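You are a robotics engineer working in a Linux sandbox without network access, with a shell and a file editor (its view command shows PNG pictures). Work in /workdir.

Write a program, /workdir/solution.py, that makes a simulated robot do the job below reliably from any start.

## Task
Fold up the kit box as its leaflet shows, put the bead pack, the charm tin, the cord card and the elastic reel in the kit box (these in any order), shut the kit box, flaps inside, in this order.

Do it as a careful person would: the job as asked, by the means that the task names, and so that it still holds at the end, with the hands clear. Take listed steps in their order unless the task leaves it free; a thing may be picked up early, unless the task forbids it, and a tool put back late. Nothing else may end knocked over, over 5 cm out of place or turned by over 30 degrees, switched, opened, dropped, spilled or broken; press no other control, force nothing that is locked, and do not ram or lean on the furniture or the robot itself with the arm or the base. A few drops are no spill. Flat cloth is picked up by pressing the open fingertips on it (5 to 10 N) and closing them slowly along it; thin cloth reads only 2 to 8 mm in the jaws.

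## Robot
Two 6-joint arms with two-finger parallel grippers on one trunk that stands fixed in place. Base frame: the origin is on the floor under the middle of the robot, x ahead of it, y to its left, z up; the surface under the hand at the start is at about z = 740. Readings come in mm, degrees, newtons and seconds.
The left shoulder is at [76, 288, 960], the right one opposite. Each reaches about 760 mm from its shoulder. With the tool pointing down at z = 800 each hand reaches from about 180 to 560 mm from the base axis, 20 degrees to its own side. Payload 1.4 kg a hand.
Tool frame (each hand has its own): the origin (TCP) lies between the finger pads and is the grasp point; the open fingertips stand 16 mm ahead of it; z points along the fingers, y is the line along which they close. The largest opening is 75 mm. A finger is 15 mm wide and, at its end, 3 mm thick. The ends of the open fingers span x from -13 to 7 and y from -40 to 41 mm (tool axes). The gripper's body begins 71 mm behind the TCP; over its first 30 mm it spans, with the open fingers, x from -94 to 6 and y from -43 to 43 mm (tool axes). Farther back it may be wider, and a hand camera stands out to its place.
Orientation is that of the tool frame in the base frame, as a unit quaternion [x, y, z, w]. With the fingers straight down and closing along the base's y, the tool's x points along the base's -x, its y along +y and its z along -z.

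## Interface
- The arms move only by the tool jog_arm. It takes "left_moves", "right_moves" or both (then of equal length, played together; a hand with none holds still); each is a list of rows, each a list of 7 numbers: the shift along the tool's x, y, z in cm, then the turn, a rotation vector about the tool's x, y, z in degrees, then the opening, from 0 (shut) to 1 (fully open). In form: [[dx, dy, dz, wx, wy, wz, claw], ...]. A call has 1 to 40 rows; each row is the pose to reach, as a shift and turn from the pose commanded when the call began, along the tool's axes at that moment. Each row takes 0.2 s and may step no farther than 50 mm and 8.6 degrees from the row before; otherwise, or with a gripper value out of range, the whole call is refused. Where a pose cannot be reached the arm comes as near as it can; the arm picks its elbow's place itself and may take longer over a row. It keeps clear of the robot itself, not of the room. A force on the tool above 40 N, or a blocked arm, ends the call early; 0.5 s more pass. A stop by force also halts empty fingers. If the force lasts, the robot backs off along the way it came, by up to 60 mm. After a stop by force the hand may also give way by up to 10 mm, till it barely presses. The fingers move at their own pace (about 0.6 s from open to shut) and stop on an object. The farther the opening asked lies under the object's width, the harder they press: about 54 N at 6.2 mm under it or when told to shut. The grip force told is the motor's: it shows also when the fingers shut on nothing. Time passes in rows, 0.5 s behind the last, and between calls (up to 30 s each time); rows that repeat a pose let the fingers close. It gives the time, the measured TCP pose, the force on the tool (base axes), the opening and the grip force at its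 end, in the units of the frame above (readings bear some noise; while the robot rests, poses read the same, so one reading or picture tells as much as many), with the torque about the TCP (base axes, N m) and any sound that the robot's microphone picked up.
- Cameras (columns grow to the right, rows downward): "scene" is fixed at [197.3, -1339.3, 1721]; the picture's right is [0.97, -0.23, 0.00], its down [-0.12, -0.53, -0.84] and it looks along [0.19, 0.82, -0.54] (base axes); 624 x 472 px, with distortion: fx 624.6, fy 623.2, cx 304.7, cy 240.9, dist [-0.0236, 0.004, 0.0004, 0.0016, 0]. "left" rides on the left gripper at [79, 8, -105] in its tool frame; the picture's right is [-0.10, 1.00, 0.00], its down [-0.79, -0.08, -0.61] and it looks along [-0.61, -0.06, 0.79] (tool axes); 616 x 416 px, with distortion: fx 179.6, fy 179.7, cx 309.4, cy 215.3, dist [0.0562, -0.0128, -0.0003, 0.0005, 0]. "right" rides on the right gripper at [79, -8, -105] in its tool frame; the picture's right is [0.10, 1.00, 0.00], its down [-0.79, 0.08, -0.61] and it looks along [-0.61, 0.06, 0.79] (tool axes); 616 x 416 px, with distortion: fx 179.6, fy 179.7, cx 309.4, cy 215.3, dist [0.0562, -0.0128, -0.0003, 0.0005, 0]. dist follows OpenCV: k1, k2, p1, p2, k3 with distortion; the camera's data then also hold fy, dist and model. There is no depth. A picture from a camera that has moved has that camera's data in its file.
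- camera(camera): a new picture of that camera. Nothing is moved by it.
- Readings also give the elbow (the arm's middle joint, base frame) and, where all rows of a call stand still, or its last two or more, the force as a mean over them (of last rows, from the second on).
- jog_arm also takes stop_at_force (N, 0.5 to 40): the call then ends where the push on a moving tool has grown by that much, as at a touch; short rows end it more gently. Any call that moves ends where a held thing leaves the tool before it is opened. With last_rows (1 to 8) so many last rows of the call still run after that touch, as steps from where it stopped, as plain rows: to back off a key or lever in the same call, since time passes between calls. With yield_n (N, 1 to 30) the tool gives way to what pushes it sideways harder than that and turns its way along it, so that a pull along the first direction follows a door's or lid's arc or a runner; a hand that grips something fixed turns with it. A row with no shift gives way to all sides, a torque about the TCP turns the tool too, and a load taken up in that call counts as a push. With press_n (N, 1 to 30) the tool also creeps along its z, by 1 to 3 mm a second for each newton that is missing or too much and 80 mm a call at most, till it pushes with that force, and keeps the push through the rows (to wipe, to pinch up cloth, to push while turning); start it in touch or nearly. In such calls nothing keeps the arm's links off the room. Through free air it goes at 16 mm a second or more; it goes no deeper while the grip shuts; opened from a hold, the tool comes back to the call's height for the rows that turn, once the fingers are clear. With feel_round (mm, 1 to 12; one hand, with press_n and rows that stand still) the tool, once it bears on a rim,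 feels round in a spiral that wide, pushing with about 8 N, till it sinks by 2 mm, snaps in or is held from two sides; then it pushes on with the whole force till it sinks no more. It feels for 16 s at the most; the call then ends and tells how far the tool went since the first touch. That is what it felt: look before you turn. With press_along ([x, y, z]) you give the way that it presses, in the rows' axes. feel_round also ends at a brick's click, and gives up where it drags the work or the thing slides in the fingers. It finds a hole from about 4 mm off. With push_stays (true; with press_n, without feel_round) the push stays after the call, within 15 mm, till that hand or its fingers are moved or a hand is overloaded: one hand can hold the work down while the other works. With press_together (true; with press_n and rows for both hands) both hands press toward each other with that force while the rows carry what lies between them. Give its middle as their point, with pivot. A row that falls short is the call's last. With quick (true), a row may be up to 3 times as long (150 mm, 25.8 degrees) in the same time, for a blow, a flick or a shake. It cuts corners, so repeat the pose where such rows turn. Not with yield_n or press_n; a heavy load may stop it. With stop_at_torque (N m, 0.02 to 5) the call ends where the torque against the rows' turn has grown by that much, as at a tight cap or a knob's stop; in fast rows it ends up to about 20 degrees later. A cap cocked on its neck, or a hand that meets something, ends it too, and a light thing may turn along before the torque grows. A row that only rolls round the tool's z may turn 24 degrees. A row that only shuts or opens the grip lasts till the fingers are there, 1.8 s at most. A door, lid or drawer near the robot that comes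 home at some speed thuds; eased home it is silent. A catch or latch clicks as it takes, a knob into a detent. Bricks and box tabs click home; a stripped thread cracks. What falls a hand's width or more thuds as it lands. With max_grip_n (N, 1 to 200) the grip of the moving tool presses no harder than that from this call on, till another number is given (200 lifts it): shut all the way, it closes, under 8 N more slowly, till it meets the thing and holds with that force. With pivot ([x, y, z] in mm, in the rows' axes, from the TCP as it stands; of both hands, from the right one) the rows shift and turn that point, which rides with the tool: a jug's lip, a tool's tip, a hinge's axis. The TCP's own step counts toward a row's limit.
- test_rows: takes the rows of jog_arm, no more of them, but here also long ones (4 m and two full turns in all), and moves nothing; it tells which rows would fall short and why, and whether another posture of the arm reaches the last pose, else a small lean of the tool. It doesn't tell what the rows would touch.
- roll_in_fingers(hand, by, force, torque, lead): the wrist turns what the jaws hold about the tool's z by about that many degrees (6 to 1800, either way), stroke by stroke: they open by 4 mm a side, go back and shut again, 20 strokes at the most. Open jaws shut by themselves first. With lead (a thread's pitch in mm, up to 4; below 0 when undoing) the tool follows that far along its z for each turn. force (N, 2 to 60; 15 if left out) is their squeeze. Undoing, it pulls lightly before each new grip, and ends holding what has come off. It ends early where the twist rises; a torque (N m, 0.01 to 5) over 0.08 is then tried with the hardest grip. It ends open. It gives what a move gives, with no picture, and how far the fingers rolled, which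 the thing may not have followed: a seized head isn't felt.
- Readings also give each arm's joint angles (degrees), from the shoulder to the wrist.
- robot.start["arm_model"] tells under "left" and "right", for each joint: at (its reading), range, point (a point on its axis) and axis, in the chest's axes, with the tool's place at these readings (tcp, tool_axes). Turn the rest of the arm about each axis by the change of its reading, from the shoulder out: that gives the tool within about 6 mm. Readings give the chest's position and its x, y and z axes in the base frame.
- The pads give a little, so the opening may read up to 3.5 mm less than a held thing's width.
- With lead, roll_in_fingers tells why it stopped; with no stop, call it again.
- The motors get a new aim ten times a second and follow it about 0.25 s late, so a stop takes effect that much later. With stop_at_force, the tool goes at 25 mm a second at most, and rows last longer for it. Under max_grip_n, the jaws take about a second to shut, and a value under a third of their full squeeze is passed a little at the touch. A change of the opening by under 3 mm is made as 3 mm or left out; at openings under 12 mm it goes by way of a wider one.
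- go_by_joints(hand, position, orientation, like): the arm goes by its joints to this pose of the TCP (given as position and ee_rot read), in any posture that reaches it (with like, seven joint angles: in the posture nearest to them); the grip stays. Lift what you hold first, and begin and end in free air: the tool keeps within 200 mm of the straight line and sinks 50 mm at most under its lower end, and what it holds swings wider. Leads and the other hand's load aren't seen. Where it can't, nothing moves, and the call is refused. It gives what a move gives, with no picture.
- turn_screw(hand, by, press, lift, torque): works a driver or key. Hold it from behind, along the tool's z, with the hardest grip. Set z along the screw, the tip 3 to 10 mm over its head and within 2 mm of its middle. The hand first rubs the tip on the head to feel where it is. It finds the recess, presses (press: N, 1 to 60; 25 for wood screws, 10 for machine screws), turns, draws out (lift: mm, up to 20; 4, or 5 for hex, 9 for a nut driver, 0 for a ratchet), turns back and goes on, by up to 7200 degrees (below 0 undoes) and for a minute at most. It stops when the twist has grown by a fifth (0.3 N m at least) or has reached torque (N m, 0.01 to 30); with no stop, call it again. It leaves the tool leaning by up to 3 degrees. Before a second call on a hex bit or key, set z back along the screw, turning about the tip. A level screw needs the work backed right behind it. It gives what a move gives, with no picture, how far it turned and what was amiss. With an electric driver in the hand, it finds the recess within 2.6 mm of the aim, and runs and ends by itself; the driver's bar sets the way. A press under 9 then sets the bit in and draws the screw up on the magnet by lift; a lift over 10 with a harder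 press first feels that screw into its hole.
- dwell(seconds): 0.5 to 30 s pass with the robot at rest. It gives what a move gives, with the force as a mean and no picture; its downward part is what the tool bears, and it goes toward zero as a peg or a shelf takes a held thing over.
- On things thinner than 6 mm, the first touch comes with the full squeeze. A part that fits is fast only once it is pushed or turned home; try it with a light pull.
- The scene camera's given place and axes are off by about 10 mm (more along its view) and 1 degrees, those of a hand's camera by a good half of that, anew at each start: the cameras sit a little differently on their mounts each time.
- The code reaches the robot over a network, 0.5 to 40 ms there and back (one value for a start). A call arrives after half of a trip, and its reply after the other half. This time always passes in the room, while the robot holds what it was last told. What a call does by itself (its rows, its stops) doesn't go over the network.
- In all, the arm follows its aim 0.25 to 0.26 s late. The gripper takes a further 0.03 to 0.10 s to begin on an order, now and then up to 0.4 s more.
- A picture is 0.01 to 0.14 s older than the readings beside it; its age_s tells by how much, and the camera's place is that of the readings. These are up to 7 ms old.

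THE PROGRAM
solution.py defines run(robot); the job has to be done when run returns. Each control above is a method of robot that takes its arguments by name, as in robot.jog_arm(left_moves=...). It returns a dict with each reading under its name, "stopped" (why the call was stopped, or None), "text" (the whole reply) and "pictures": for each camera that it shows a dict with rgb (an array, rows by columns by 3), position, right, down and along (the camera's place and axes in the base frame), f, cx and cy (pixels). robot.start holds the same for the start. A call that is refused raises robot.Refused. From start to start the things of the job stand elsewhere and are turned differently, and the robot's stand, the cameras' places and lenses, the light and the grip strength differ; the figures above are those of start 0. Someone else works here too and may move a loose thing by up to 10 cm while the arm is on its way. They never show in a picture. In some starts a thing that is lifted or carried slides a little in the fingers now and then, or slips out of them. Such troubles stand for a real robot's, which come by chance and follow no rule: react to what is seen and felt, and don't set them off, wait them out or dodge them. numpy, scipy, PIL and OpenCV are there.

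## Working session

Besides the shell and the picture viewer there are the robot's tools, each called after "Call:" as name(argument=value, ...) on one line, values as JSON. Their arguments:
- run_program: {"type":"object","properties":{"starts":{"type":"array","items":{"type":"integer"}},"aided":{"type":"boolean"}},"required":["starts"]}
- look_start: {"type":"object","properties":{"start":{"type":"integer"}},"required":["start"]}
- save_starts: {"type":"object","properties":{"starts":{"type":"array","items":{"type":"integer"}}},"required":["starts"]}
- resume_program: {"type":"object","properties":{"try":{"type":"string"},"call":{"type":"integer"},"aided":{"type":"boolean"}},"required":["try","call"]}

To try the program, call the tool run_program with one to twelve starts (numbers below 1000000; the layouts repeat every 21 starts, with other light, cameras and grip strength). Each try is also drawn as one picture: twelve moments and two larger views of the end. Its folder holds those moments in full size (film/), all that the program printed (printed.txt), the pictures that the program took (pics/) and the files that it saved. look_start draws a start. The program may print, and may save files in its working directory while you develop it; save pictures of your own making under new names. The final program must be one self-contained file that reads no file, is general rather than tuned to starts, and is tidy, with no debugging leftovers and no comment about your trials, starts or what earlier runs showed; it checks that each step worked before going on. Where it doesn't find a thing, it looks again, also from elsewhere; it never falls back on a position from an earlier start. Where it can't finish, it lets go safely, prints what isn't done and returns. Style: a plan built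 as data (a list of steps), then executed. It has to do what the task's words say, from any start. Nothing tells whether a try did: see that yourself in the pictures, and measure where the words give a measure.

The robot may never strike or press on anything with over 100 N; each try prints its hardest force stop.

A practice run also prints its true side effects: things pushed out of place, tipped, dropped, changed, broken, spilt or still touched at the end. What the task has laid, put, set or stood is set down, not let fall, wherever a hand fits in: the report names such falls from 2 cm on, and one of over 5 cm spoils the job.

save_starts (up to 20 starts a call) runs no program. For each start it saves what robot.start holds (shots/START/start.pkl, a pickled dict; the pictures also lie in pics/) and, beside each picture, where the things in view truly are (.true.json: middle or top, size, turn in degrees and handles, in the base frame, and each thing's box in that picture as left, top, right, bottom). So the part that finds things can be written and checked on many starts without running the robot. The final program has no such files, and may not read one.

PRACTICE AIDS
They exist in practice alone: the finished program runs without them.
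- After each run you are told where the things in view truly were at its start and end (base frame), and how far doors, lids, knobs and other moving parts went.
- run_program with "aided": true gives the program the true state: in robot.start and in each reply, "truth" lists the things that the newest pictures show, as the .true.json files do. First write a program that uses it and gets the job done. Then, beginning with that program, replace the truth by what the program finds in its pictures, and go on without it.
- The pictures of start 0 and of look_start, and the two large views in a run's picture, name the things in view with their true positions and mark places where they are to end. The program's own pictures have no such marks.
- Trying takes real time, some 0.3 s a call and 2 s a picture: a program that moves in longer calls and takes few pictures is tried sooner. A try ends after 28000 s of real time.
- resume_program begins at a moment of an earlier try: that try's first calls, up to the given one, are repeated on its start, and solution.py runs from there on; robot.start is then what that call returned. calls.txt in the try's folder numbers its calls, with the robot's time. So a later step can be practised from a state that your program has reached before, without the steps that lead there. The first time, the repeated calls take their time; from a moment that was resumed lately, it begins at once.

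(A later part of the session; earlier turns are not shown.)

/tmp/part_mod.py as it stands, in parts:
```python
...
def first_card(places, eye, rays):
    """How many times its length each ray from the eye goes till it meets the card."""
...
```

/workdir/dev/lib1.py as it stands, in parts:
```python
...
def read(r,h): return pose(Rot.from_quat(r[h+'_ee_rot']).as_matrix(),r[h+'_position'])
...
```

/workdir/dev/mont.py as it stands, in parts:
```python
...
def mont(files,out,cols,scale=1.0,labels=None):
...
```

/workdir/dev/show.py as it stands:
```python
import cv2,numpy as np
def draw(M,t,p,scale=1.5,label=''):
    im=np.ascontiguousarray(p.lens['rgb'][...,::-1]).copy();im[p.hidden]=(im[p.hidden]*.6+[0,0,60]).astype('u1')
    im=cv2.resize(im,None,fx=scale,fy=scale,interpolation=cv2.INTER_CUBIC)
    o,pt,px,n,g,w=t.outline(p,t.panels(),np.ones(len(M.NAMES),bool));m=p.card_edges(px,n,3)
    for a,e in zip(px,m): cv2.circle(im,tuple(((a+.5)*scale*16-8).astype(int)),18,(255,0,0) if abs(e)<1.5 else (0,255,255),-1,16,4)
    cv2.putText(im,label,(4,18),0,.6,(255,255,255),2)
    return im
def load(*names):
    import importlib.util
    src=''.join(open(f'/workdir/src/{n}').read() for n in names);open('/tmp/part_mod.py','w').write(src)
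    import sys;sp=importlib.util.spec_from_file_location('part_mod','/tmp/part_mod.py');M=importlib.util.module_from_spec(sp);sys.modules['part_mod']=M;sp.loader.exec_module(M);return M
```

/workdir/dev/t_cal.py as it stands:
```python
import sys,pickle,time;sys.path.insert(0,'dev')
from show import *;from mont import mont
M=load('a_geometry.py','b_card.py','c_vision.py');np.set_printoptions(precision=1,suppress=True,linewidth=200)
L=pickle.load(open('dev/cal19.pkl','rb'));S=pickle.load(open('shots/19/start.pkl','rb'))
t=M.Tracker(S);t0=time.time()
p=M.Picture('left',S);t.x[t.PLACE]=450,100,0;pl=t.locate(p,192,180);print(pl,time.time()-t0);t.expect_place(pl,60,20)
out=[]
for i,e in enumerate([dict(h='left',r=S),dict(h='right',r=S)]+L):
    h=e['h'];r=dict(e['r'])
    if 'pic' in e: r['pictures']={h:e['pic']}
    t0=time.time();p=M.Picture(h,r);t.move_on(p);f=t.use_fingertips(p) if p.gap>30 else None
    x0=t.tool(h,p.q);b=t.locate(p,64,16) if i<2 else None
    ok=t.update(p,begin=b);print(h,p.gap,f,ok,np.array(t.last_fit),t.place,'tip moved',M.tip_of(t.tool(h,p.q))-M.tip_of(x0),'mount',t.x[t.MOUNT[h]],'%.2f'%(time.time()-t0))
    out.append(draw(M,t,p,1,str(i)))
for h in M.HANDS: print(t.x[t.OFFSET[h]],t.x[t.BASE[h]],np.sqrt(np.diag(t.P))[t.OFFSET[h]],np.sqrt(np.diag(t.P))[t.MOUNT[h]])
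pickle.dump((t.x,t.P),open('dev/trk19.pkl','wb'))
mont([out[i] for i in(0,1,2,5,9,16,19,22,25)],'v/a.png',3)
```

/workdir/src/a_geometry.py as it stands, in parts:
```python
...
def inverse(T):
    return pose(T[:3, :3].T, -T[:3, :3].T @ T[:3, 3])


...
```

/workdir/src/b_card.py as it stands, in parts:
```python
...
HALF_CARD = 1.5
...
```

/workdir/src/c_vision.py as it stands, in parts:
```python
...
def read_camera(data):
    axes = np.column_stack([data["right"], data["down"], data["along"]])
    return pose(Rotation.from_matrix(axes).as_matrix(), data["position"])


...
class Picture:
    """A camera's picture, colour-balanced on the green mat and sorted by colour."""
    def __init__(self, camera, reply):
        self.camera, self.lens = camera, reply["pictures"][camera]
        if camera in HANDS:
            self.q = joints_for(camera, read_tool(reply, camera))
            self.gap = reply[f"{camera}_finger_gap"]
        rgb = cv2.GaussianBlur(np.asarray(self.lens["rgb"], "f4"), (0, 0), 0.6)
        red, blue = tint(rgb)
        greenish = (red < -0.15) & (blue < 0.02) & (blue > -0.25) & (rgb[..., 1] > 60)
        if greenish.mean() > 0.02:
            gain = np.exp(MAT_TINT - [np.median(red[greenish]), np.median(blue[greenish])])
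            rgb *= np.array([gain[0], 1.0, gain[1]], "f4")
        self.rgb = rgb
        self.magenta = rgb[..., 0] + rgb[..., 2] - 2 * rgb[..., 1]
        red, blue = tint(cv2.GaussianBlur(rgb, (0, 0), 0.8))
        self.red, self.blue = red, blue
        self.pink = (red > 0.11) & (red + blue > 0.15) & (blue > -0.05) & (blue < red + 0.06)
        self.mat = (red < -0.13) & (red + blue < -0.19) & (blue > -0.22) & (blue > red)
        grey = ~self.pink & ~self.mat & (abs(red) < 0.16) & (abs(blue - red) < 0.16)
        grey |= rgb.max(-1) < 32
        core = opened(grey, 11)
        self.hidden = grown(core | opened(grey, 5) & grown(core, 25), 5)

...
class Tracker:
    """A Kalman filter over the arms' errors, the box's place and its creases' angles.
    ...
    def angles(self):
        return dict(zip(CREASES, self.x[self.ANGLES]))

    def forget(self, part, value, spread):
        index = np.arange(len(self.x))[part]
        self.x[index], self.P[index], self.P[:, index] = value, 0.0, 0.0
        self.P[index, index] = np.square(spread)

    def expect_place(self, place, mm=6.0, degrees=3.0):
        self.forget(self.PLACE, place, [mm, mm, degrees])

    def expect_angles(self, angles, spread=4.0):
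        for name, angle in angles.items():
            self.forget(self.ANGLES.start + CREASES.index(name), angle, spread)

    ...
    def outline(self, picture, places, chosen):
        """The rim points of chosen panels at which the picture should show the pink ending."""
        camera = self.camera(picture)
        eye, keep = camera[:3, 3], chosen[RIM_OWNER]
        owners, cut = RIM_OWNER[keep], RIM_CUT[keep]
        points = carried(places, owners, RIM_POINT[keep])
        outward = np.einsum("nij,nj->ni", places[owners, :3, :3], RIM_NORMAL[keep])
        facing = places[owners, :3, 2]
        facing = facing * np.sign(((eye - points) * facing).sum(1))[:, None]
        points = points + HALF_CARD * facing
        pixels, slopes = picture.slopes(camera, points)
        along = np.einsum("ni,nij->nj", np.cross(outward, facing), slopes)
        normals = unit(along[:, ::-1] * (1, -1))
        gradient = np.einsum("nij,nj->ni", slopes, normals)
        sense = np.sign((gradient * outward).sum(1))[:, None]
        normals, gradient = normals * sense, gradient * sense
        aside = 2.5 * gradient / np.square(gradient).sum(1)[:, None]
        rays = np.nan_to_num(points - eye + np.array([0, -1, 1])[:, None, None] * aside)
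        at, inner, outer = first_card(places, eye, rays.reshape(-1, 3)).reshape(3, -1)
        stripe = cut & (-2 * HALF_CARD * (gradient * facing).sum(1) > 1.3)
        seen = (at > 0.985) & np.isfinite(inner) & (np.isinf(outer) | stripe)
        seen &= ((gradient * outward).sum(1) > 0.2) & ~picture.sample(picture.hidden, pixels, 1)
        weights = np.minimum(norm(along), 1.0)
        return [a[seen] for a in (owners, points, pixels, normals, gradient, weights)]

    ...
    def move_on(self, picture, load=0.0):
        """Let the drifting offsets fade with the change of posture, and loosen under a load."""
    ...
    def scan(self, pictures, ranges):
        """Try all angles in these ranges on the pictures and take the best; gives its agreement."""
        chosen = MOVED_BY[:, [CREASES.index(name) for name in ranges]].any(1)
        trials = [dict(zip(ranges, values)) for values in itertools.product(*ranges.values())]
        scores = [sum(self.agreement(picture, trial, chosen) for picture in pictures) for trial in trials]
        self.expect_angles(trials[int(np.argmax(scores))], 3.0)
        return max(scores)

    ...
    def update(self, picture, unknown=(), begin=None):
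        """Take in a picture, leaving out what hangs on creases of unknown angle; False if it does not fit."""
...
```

View /workdir/v/a.png

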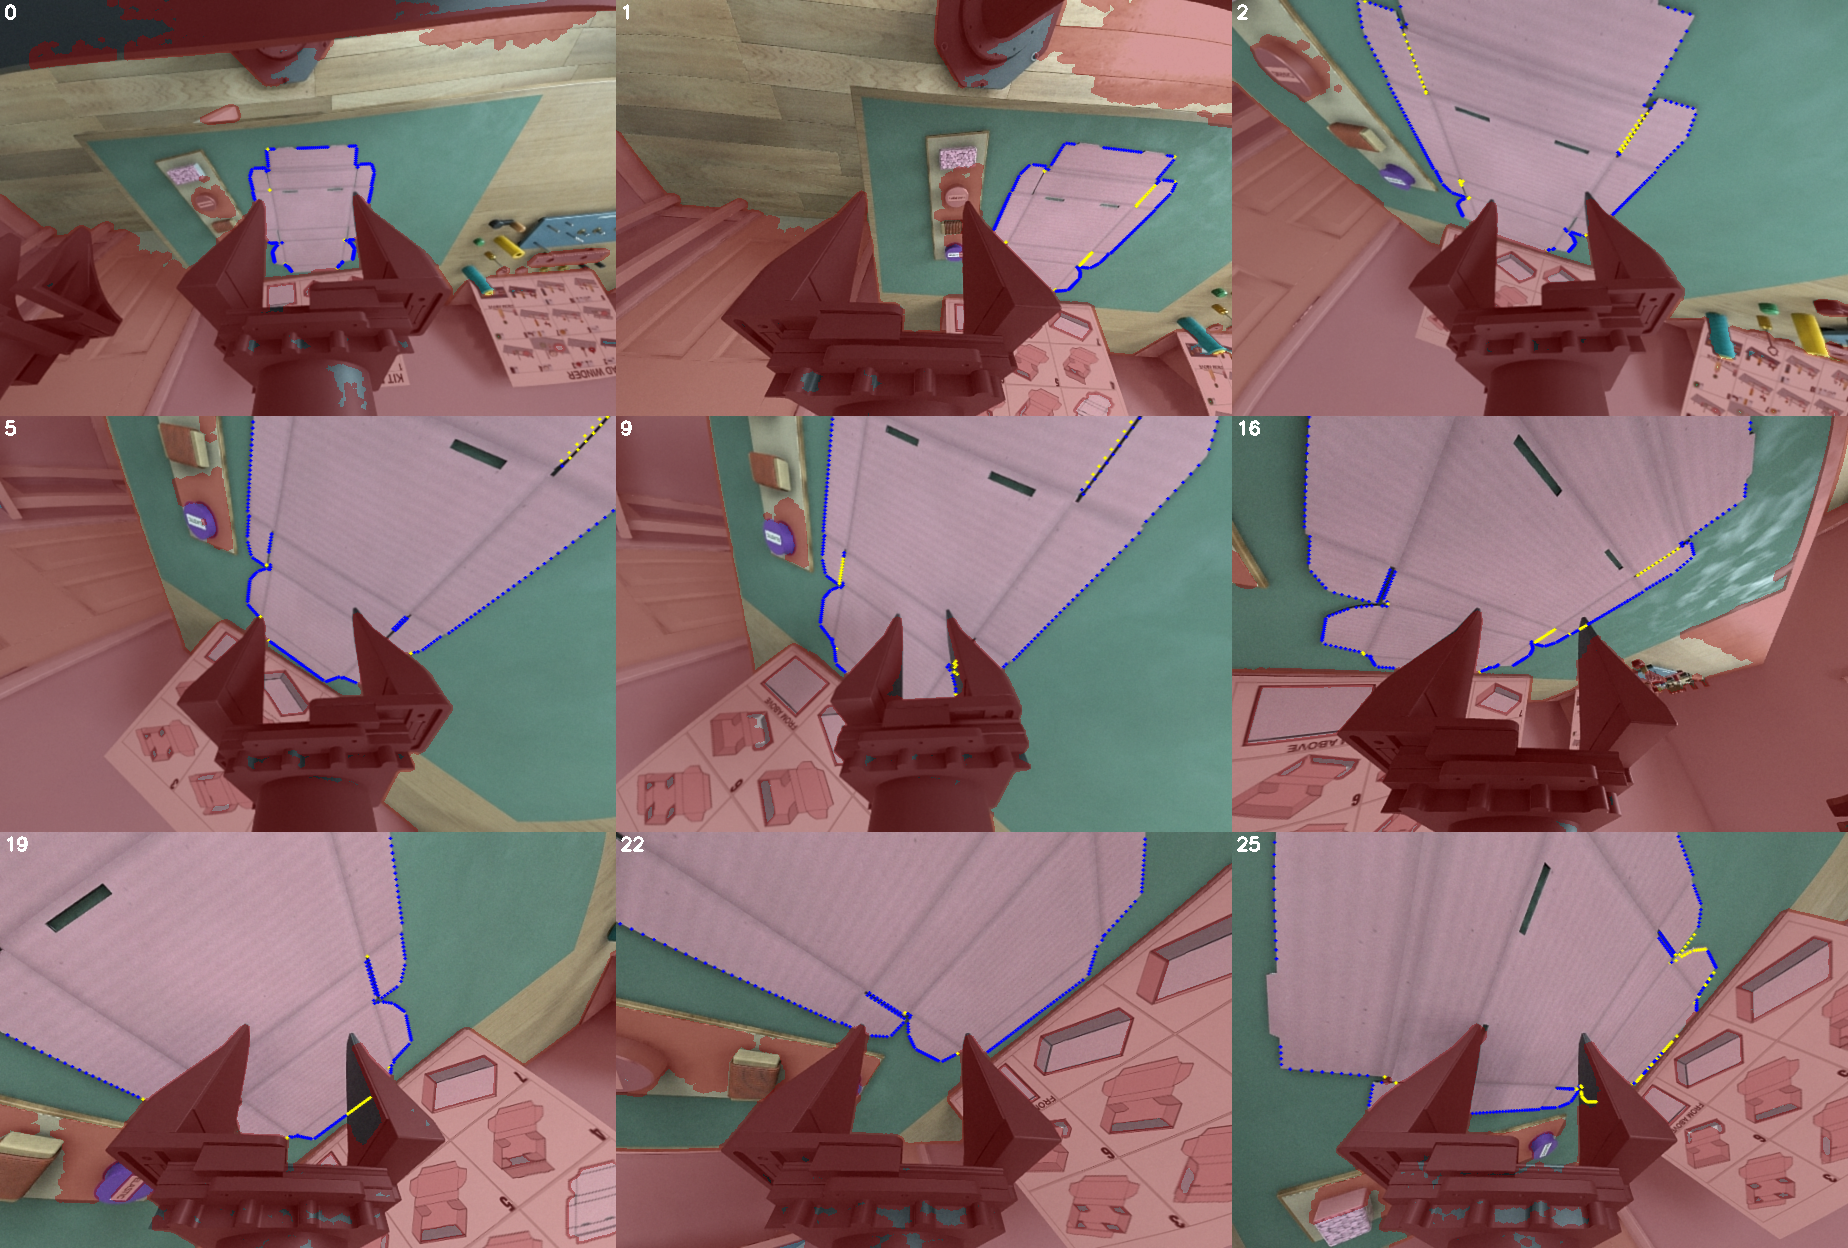

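```bash
cd /workdir; python3 - <<'EOF'
s=open('src/c_vision.py').read()
s=s.replace('''        rays = np.nan_to_num(points - eye + np.array([0, -1, 1])[:, None, None] * aside)
        at, inner, outer = first_card(places, eye, rays.reshape(-1, 3)).reshape(3, -1)
        stripe = cut & (-2 * HALF_CARD * (gradient * facing).sum(1) > 1.3)
        seen = (at > 0.985) & np.isfinite(inner) & (np.isinf(outer) | stripe)
''','''        rays = np.nan_to_num(points - eye + np.array([0 * aside, -aside, aside, 5 * outward]))
        at, inner, outer, beside = first_card(places, eye, rays.reshape(-1, 3)).reshape(4, -1)
        stripe = cut & (-2 * HALF_CARD * (gradient * facing).sum(1) > 1.3)
        slit = abs(beside - 1) < 0.03
        seen = (at > 0.985) & np.isfinite(inner) & (np.isinf(outer) | stripe) & ~slit
''')
s=s.replace('''(blue < red + 0.06)
''','''(blue < red + 0.06) & ~dark
''').replace('''        self.red, self.blue = red, blue
''','''        self.red, self.blue = red, blue
        dark = rgb.max(-1) < 0.33 * np.percentile(rgb[..., 1], 80)
''').replace('''        grey = ~self.pink & ~self.mat & (abs(red) < 0.16) & (abs(blue - red) < 0.16)
        grey |= rgb.max(-1) < 32
''','''        grey = ~self.pink & ~self.mat & (abs(red) < 0.16) & (abs(blue - red) < 0.16) | dark
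''').replace("(blue > -0.22) & (blue > red)","(blue > -0.22) & (blue > red) & ~dark")
open('src/c_vision.py','w').write(s)
EOF
python3 dev/t_cal.py | cut -c1-100 | awk 'NR%3==0'; cat runs/024*/pics/148_left.json; for r in 026 029 032 035 042; do echo "## $r"; grep -n "camera" runs/$r*/calls.txt | tail -22 | cut -d: -f2- | awk '{printf "%s@%s ",$1,$2}'; echo; cut -c1-190 runs/$r*/printed.txt | tail -14; done
```

```text
right 74.9 False True [94.9 97.1] [451.4  57.5 -93.4] tip moved [-10.1  -5.2  -3.7] mount [ 0.5  0.7
left 0.0 None True [111.8 114.5] [451.9  61.9 -93.6] tip moved [-0.2  1.1 -1. ] mount [ 1.1  1.9 -8.
left 0.0 None True [163.5 164.5] [450.7  62.6 -93.4] tip moved [-1.3  0.5 -1.2] mount [ 1.2  2.  -8.
left 0.0 None True [110.8 113.2] [449.8  62.9 -93.2] tip moved [ 0.2  0.1 -0.3] mount [ 1.4  2.  -8.
left 0.0 None True [108.5 109.1] [450.   63.2 -93.3] tip moved [ 0.3 -0.  -0.1] mount [ 1.7  2.4 -8.
right 74.9 True True [142.6 147.9] [447.5  65.6 -93.6] tip moved [-5.6 -2.9 -0.6] mount [ 7.3 -0.5  
right 74.9 True True [92.3 94.7] [447.1  65.2 -93.8] tip moved [-1.9 -1.1 -1.8] mount [ 6.7 -2.2  3.
right 74.9 False True [121.5 123.1] [447.1  65.2 -93.8] tip moved [-0.4  1.3  0.5] mount [ 6.9 -2.  
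right 74.9 False True [105.3 129.1] [446.4  64.7 -93.9] tip moved [-1.2 -1.4 -0.9] mount [ 6.9 -2.1 
right 74.6 True True [147.5 155.7] [446.8  64.6 -93.8] tip moved [-0.5  1.2 -1. ] mount [ 6.8 -1.9  
[ 0.   0.6 -0.   4.6  1.6  2.1] [2.6 0.3 0.3] [0.9 0.4 0.5 0.4 0.2 0.4] [0.7 0.4 0.7 0.1 0.3 0.3]
{"position": [406.9, 150.1, 937.7], "right": [-0.3465, 0.8527, -0.3909], "down": [0.7102, 0.5107, 0.4846], "along": [0.6128, -0.1097, -0.7826], "f": 179.6, "cx": 309.4, "cy": 215.3, "fy": 179.7, "dist": [0.0562, -0.0128, -0.0003, 0.0005, 0], "model": "radial", "age_s": 0.106}## 026
37@54.4 69@87.5 75@95.3 76@95.3 82@101.8 85@104.7 102@144.9 117@181.0 126@194.4 127@194.5 130@197.3 155@224.5 157@226.3 158@226.3 160@228.2 161@228.3 
roll aim155 got159 off[-6.3 -0.4 -0.3] f5.6 g50 fw=91 wt=45 iw=13 rs=80 [-0.1  0.2  1. ]
roll aim173 got177 off[-6.4 -1.3 -0.1] f5.2 g43 fw=91 wt=59 iw=15 rs=82 [-0.1 -0.   1. ]
roll aim191 got204 off[-7.  -8.6  1.9] f4.8 g39 fw=82 wt=94 iw=14 rs=90 [-0.2 -0.4  1. ]
roll aim218 got209 off[ -7.3 -11.1   3.7] f3.5 g36 fw=82 wt=93 iw=17 rs=90 [ 0.2 -0.2  1. ]
roll aim223 got210 off[ -7.5 -11.5   4. ] f4.3 g34 fw=82 wt=92 iw=18 rs=90 [0.2 0.1 1. ]
roll aim224 got211 off[ -7.4 -12.1   4.4] f5.5 g34 fw=82 wt=92 iw=19 rs=90 [0.1 0.  1. ]
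roll aim225 got214 off[ -7.6 -12.4   5.4] f6.6 g34 fw=82 wt=91 iw=20 rs=90 [ 0.  -0.1  1. ]
roll aim228 got216 off[ -6.9 -12.8   6. ] f7.5 g32 fw=82 wt=91 iw=21 rs=90 [ 0.1 -0.3  1. ]
roll aim230 got220 off[ -6.1 -12.8   7.2] f8.4 g31 fw=82 wt=89 iw=25 rs=90 [-0.3  0.1  1. ]
roll aim234 got248 off[-5.6 -5.4  8.6] f9.2 g29 fw=87 wt=81 iw=69 rs=90 [-0.  -0.8  1. ]
== rolled t224 | iw=70 wt=83 fw=88 rfe=89 lfe=90 rs=90 ls=92 rbe=90 lbe=88 rlw=1 | [-0.  -0.8  1. ] -10.0 
squeezed t226 r tip [ 14.7 -60.6  16.4] e [ 0.8 -0.6  0.4] F [ 3.8  4.4 -0.2] g 8 | iw=111 wt=69 fw=90 rfe=90 lfe=90 rs=88 ls=91 rbe=90 lbe=88 rlw=1 | [ 1.9 -0.4  2. ] -10.0 
== squeezed t226 | iw=111 wt=69 fw=90 rfe=90 lfe=90 rs=88 ls=91 rbe=90 lbe=88 rlw=1 | [ 1.9 -0.4  2. ] -10.0 
opened t228 r tip [ 16.9 -57.5  16.9] e [3.  2.5 0.9] F [ 1.4  3.2 -0.6] g 37 | iw=84 wt=67 fw=87 rfe=89 lfe=90 rs=88 ls=91 rbe=90 lbe=88 rlw=1 | [ 1.9 -0.4  1. ] -10.0 
## 029
37@54.4 69@87.5 75@95.3 76@95.3 82@101.8 85@104.7 102@144.9 117@181.0 126@194.4 127@194.5 130@197.3 162@236.4 167@244.8 177@256.3 178@256.4 
free t245 r tip [ 17.7 -64.   18.1] e [ 4.4 -4.4 -2.9] F [ 0.3 -0.9 -2.6] g 38 | iw=105 wt=73 fw=90 rfe=90 lfe=90 rs=88 ls=91 rbe=90 lbe=88 rlw=1 | [ 0. -0.  2.] -10.0 
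press3 t250 r tip [ 12.1 -62.8  46.6] e [-1.8 -2.3 -1.5] F [-2.7 -3.8  4.7] g 0 | iw=104 wt=75 fw=90 rfe=90 lfe=90 rs=88 ls=91 rbe=90 lbe=88 rlw=1 | [ 0. -0.  2.] -10.0 
press7 t251 r tip [ 11.9 -62.8  45.3] e [-2.  -2.3 -2.8] F [-0.6 -0.2 10.6] g 0 | iw=101 wt=77 fw=90 rfe=90 lfe=90 rs=88 ls=91 rbe=90 lbe=88 rlw=1 | [ 0. -0.  2.] -10.0 
  !! ['heard: click, click']
press14 t252 r tip [ 10.9 -63.2  43.3] e [-2.9 -2.7 -4.8] F [-0.6  0.3 16.7] g 0 | iw=98 wt=81 fw=90 rfe=90 lfe=90 rs=89 ls=90 rbe=90 lbe=88 rlw=1 | [ 0. -0.  2.] -10.0 
press22 t254 r tip [  9.3 -63.7  40.6] e [-4.5 -3.2 -7.4] F [-2.  -2.4 24.6] g 0 | iw=98 wt=81 fw=90 rfe=90 lfe=90 rs=89 ls=90 rbe=90 lbe=88 rlw=1 | [ 0. -0.  2.] -10.0 
press30 t255 r tip [  5.9 -65.9  33.5] e [ -7.9  -5.4 -14.5] F [-1.5 -0.2 30.8] g 0 | iw=98 wt=81 fw=91 rfe=90 lfe=90 rs=89 ls=90 rbe=90 lbe=88 rlw=1 | [ 0. -0.  2.] -10.0 
off t256 | iw=98 wt=81 fw=89 rfe=90 lfe=90 rs=89 ls=90 rbe=90 lbe=88 rlw=1 | [ 0. -0.  2.] -10.0 
later t277 | iw=98 wt=81 fw=89 rfe=90 lfe=90 rs=89 ls=90 rbe=90 lbe=88 rlw=1 | [ 0. -0.  2.] -10.0 
## 032
37@54.4 69@87.5 75@95.3 76@95.3 82@101.8 85@104.7 102@144.9 117@181.0 126@194.4 127@194.5 130@197.3 162@236.4 167@244.8 184@272.3 193@291.2 202@304.8 207@312.9 217@336.3 227@349.6 231@355.5 241@381.5 257@408.8 
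off t 373.3 tip err [-3.  -2.   8.8] g 22 llw=92 rlw=90 lf=71
fix [  2.8 -12.5  -2.8] [-2.8 -2.3  0.9]
astride t 383.2 tip err [-2.4 -3.  -1.6] g 75 llw=92 rlw=90 lf=71
squeeze95 t 384.9 tip err [-1.9  4.1 -0.5] g 53 bw=1 llw=92 rlw=90 l=1 lf=82
squeeze120 t 386.2 tip err [-0.4 10.3  2.1] g 38 bw=2 llw=92 rlw=90 l=3 lf=100
squeeze145 t 387.5 tip err [ 1.  16.3  7.5] g 25 bw=2 llw=92 rlw=90 l=3 lf=115
  !! ['stopped in row 3 (left hand): the held thing left the tool; the commanded pose is now the measured one']
squeeze165 t 390.6 tip err [ 2.3 16.3  7.4] g 12 bw=2 llw=92 rlw=90 l=3 lf=148
squeeze180 t 391.7 tip err [ 2.5 17.7  5.8] g 4 bw=2 llw=92 rlw=90 l=1 lf=172
back60 t 396.8 tip err [-0.8 19.9  5.2] g 4 bw=34 llw=92 rlw=90 l=27 lf=172
back90 t 400.5 tip err [ 2.6 23.   2.9] g 4 bw=38 llw=92 rlw=90 l=57 lf=172
back48 t 402.6 tip err [-1.1 18.9 -2.1] g 4 bw=14 llw=92 rlw=90 l=38 lf=172
free t 405.5 tip err [-3.9  7.4 -6.8] g 40 bw=15 llw=92 rlw=90 l=27 lf=104
== lid folded t409 | iw=100 wt=80 fw=91 rfe=90 lfe=90 rs=89 ls=90 rbe=90 bw=16 lbe=88 llw=92 rlw=90 l=27 lf=104 | [ 12.4 -24.2   1. ] -9.0 
## 035
272@426.1 274@427.5 276@428.8 278@430.0 280@430.9 282@431.9 284@432.8 286@433.6 287@433.6 291@437.8 292@437.8 294@438.8 296@439.8 298@440.7 300@442.1 302@443.4 304@444.8 305@444.8 307@446.8 309@447.7 311@458.2 312@458.3 
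push 91 66 tip [-2.  11.8 65. ] R [ -3.5 -50.6  40. ] fw=91 rs=89 ls=90 rbe=90 bw=91 lbe=90 llw=92 rlw=90 l=69 lf=103 [0. 0. 1.] -9.0 0
push 91 72 tip [-2.  11.5 64.3] R [ -3.5 -50.7  39.9] fw=91 rs=89 ls=90 rbe=91 bw=91 lbe=91 llw=92 rlw=90 l=69 lf=103 [0. 0. 1.] -9.0 0
== entering t434 | iw=97 wt=82 fw=91 rfe=90 lfe=90 rs=89 ls=90 rbe=91 bw=91 lbe=91 llw=92 rlw=90 l=69 lf=103 | [0. 0. 1.] -9.0 
backstop tip [-2.4  1.9 62.8] R [  1.  -78.8  16.4] fw=89 rs=89 ls=90 rbe=90 bw=91 lbe=90 llw=92 rlw=90 l=72 lf=102 [ -0.1 -12.2   1. ] -11.0 0
push 78 tip [-2.8  0.1 51.7] R [  1.  -78.8  16.5] fw=89 rs=89 ls=90 rbe=90 bw=91 lbe=90 llw=92 rlw=90 l=86 lf=102 [ -0.1 -12.2   1. ] -11.0 0
push 84 tip [-3.  -0.2 46.6] R [  1.  -78.7  16.5] fw=89 rs=89 ls=90 rbe=90 bw=91 lbe=90 llw=92 rlw=90 l=92 lf=102 [ -0.1 -12.2   1. ] -11.0 0
push 90 tip [-2.6 -1.4 45.2] R [  1.1 -78.6  16.5] fw=89 rs=89 ls=90 rbe=90 bw=91 lbe=90 llw=92 rlw=90 l=93 lf=102 [ -0.1 -12.2   1. ] -11.0 0
press 7 tip [-2.6 -0.4 44.1] R [  1.1 -78.5  16.4] fw=89 rs=89 ls=90 rbe=90 bw=91 lbe=90 llw=92 rlw=90 l=93 lf=102 [ -0.1 -12.2   1. ] -11.0 0
press 12 tip [-3.  -0.  42.7] R [  1.1 -78.5  16.3] fw=89 rs=89 ls=90 rbe=90 bw=91 lbe=90 llw=92 rlw=90 l=93 lf=102 [ -0.1 -12.2   1. ] -11.0 0
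press 18 tip [-3.6  0.4 41. ] R [  1.2 -78.5  16.3] fw=89 rs=89 ls=90 rbe=90 bw=91 lbe=90 llw=92 rlw=90 l=93 lf=102 [ -0.1 -12.2   1. ] -11.0 0
== pressed t445 | iw=97 wt=82 fw=89 rfe=90 lfe=90 rs=89 ls=90 rbe=90 bw=91 lbe=90 llw=92 rlw=90 l=93 lf=102 | [ -0.1 -12.2   1. ] -11.0 
easing tip [-1.3 -0.3 62. ] R [  1.3 -78.6  16.3] fw=89 rs=89 ls=90 rbe=90 bw=88 lbe=89 llw=92 rlw=90 l=78 lf=103 [ -0.1 -12.2   1. ] -11.0 0
off tip [ -3.4   0.4 107.8] R [  1.3 -78.6  16.2] fw=89 rs=90 ls=90 rbe=90 bw=72 lbe=89 llw=92 rlw=90 l=64 lf=103 [ -1.1 -12.3   1. ] -9.0 0
later tip [ -2.8  -0.3 108.6] R [  1.4 -78.4  16. ] fw=89 rs=90 ls=90 rbe=90 bw=72 lbe=89 llw=92 rlw=90 l=64 lf=103 [ -1.1 -12.3   1. ] -9.0 0
## 042
207@312.9 217@336.3 227@349.6 231@355.4 249@394.4 254@403.7 256@406.4 258@408.2 260@409.7 262@411.5 264@412.7 266@413.7 273@421.1 277@425.3 279@426.8 281@427.9 283@429.1 285@430.2 287@431.4 289@432.4 291@433.4 293@434.4 
eased w10 L [-1.  21.1 65.8] R [  4.4 -46.8  40.7] [ 0.1 -0.8 -2.2] [0. 0. 0.] bw=91 l=65 lf=48 [2. 0.] 1.0 
lifted w22 L [-1.2 20.9 66.2] R [  5.3 -50.   51.9] [ 0.1 -0.8 -2.2] [0.1 0.8 3.2] bw=91 l=65 lf=46 [2. 0.] 0.0 
left it w34 L [-1.4 20.9 66.7] R [   6.8 -100.8   73.3] [ 0.1 -0.8 -2.2] [0.1 0.8 3.2] bw=91 l=64 lf=44 [2. 0.] 0.0 
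behind w55 L [-3.5 17.8 63.7] R [ 11.  -92.6  59.9] [ 0.1 -0.2 -3.1] [-0.5 -0.8  2.6] bw=91 l=69 lf=44 [1. 0.] 1.0 
== behind t425 | iw=99 wt=80 fw=89 rfe=90 lfe=90 rs=89 ls=90 rbe=90 bw=91 lbe=90 llw=92 rlw=90 l=69 lf=44 | [1. 0. 1.] 1.0 
sweep -78 w64 L [-3.4 18.2 63.5] R [  9.  -80.7  57.9] [ 0.1 -0.  -3.3] [-0.6 -0.4  3.3] bw=91 l=69 lf=44 [1. 0.] 1.0 
sweep -72 w71 L [-3.1 18.8 63.4] R [  8.8 -78.2  56.3] [ 0.1  0.  -3.4] [-0.7  0.6  3.7] bw=90 l=69 lf=46 [1. 0.] 0.0 
sweep -66 w79 L [-2.7 21.  64.3] R [  8.5 -73.4  54.2] [ 0.1 -0.2 -3.6] [-0.8  1.8  3.9] bw=89 l=69 lf=56 [1. 0.] 0.0 
sweep -60 w88 L [-3.7 21.8 64.9] R [  8.3 -65.9  53.3] [ 0.1 -0.6 -3.7] [-0.9  2.8  3.7] bw=87 l=69 lf=68 [1. 0.] 0.0 
sweep -55 w96 L [-3.7 22.  65.1] R [  8.1 -61.2  50.7] [ 0.1 -1.  -3.9] [-0.9  3.7  4. ] bw=86 l=69 lf=77 [1. 0.] 0.0 
sweep -53 w103 L [-3.8 21.9 65.1] R [  8.2 -59.7  50.3] [ 0.1 -1.3 -4.1] [-1.   4.8  4.3] bw=86 l=69 lf=80 [1. 0.] 0.0 
sweep -53 w111 L [-4.  21.9 66.1] R [  7.9 -56.   51.1] [ 0.2 -1.7 -4.5] [-1.1  5.2  4.3] bw=87 l=67 lf=86 [0. 0.] 0.0 
sweep -53 w117 L [-3.9 22.1 66.3] R [  8.  -54.6  52. ] [ 0.2 -2.2 -5.2] [-1.1  5.5  4.1] bw=87 l=67 lf=88 [0. 0.] 0.0 
```

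```bash
cd /workdir; cat > dev/t_mid.py <<'EOF'
import sys,pickle,time,json,glob;sys.path.insert(0,'dev')
from show import *;from mont import mont
M=load('a_geometry.py','b_card.py','c_vision.py');np.set_printoptions(precision=1,suppress=True,linewidth=200)
S=pickle.load(open('shots/19/start.pkl','rb'))
AB=dict(ls='left side',rs='right side',lfe='left front ear',rfe='right front ear',lbe='left back ear',rbe='right back ear',fw='front wall',wt='wall top',iw='inner wall',bw='back wall',l='lid',lf='flap',llw='left wing',rlw='right wing')
A=lambda s:{AB[k.split('=')[0]]:float(k.split('=')[1]) for k in s.split()}
tray='iw=98 wt=81 fw=90 rfe=90 lfe=90 rs=89 ls=90 rbe=90 lbe=88 '
T=[('024','087_left',(430,70,-86),'rs=80 ls=78 rfe=-9 lfe=-9 rbe=-9 lbe=-9','rs ls'),('024','106_left',(419,62,-87),'rs=80 ls=78 rfe=-9 lfe=-9 rbe=-9 lbe=-9','rs ls'),
('024','127_right',(419,62,-87),'rfe=84 lfe=-9 rs=64 ls=78 rbe=90 lbe=-9','rfe rs ls lfe'),('024','148_left',(419,62,-88),'rfe=84 lfe=84 rs=64 ls=73 rbe=90 lbe=88','rs ls rbe lbe lfe'),('024','149_right',(419,62,-88),'rfe=84 lfe=84 rs=64 ls=73 rbe=90 lbe=88','rs ls rbe lbe lfe rfe'),
('029','219_right',(401,91,-10),tray,'iw fw lbe rbe'),('029','220_left',(401,91,-10),tray,'iw fw llw rlw lf'),
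('042','330_right',(409,65,-9),tray+'bw=91 l=64 lf=44 llw=92 rlw=90','l lf bw'),('042','336_right',(409,65,-9),tray+'bw=91 l=69 lf=44 llw=92 rlw=90','l lf'),('042','350_right',(409,65,-9),tray+'bw=87 l=67 lf=88 llw=92 rlw=90','l lf'),
('035','312_left',(409,65,-9),tray+'bw=16 l=27 lf=104 llw=92 rlw=90','bw l lf llw rlw'),('035','369_right',(409,55,-9),tray+'bw=72 l=64 lf=103 llw=92 rlw=90','bw l lf')]
out=[]
for run,f,pl,ang,sc in T:
    t=M.Tracker(S);t.x,t.P=pickle.load(open('dev/trk19.pkl','rb'));h=f[4:];fn=glob.glob(f'runs/{run}_*/pics/{f}.png')[0];c=json.load(open(fn[:-3]+'json'));c['rgb']=cv2.imread(fn)[...,::-1]
    TT=M.read_camera(c)@M.inverse(t.mounts[h]);r={'pictures':{h:c},h+'_position':TT[:3,3],h+'_ee_rot':M.Rotation.from_matrix(TT[:3,:3]).as_quat(),h+'_finger_gap':0}
    ang=A(ang);t0=time.time();p=M.Picture(h,r);t.expect_place(np.array(pl)+[-15,-2,-1],10,4);t.expect_angles({k:v+np.random.randn()*3 for k,v in ang.items()});t.forget(t.TILT,0,[.3,.5,.5]);t.move_on(p)
    ok=t.update(p);o=f'{run} {f} {ok} {np.array(t.last_fit)} {t.place} |'
    sd=dict(zip(M.CREASES,np.sqrt(np.diag(t.P))[t.ANGLES]));o+=' '.join(f'{k}:{t.angles[AB[k]]-ang.get(AB[k],0):.0f}({sd[AB[k]]:.0f})' for k in sc.split())+' | scan '
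    out.append(draw(M,t,p,1,f))
    for k in sc.split():
        x,P=t.x.copy(),t.P.copy();s=t.scan([p],{AB[k]:range(-10,130,3)});o+=f'{k}:{t.angles[AB[k]]-ang.get(AB[k],0):.0f}[{s:.0f}] ';t.x,t.P=x,P
    print(o,'%.1fs'%(time.time()-t0))
mont(out,'v/a.png',3)
EOF
python3 dev/t_mid.py
```

```text
024 087_left True [129.4 138.5] [419.7  75.7 -90. ] |rs:-1(2) ls:0(1) | scan rs:0[51] ls:-1[32]  0.3s
024 106_left True [ 61.9 101. ] [403.2  61.9 -87. ] |rs:6(2) ls:-1(1) | scan rs:6[29] ls:-1[8]  0.2s
024 127_right True [108.3 127.6] [402.3  60.6 -87.2] |rfe:1(1) rs:3(1) ls:3(2) lfe:-3(3) | scan rfe:2[4] rs:4[13] ls:2[53] lfe:-1[20]  0.4s
024 148_left True [113.3 130.2] [400.6  61.3 -88.3] |rs:-2(2) ls:1(1) rbe:-2(1) lbe:-6(2) lfe:-1(4) | scan rs:-2[24] ls:1[32] rbe:-1[8] lbe:-5[6] lfe:-94[0]  0.4s
024 149_right True [137.6 158.8] [402.7  59.3 -88.1] |rs:2(1) ls:0(2) rbe:0(3) lbe:-0(3) lfe:-0(4) rfe:-1(1) | scan rs:1[53] ls:1[31] rbe:2[8] lbe:1[4] lfe:-4[2] rfe:-1[16]  0.5s
029 219_right True [109.1 141.2] [390.5  90.4 -10.2] |iw:-5(4) fw:-3(4) lbe:-3(3) rbe:2(3) | scan iw:12[17] fw:8[24] lbe:-5[1] rbe:-4[6]  0.4s
029 220_left True [194.6 211.2] [384.4  90.  -10.5] |iw:-4(4) fw:-4(2) llw:0(0) rlw:0(0) lf:-0(0) | scan iw:-66[28] fw:-4[60] llw:2[28] rlw:92[3] lf:-1[38]  0.5s
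042 330_right False [ 0.8 75.9] [394.  63. -10.] |l:-0(4) lf:1(4) bw:-1(4) | scan l:-17[-0] lf:-54[0] bw:-14[-1]  0.4s
042 336_right False [ 4.  67.3] [394.  63. -10.] |l:-1(4) lf:3(4) | scan l:59[-7] lf:54[2]  0.2s
042 350_right False [ 2.  80.4] [394.  63. -10.] |l:-6(4) lf:-3(4) | scan l:61[-6] lf:-89[0]  0.2s
035 312_left True [138.7 177.8] [391.9  67.5 -10.5] |bw:2(2) l:-1(2) lf:2(3) llw:4(2) rlw:4(3) | scan bw:1[52] l:-1[66] lf:-3[41] llw:3[9] rlw:2[9]  0.6s
035 369_right False [ 25.5 166.1] [394.  53. -10.] |bw:-1(4) l:4(4) lf:2(4) | scan bw:41[-6] l:34[-7] lf:-56[0]  0.4s
```

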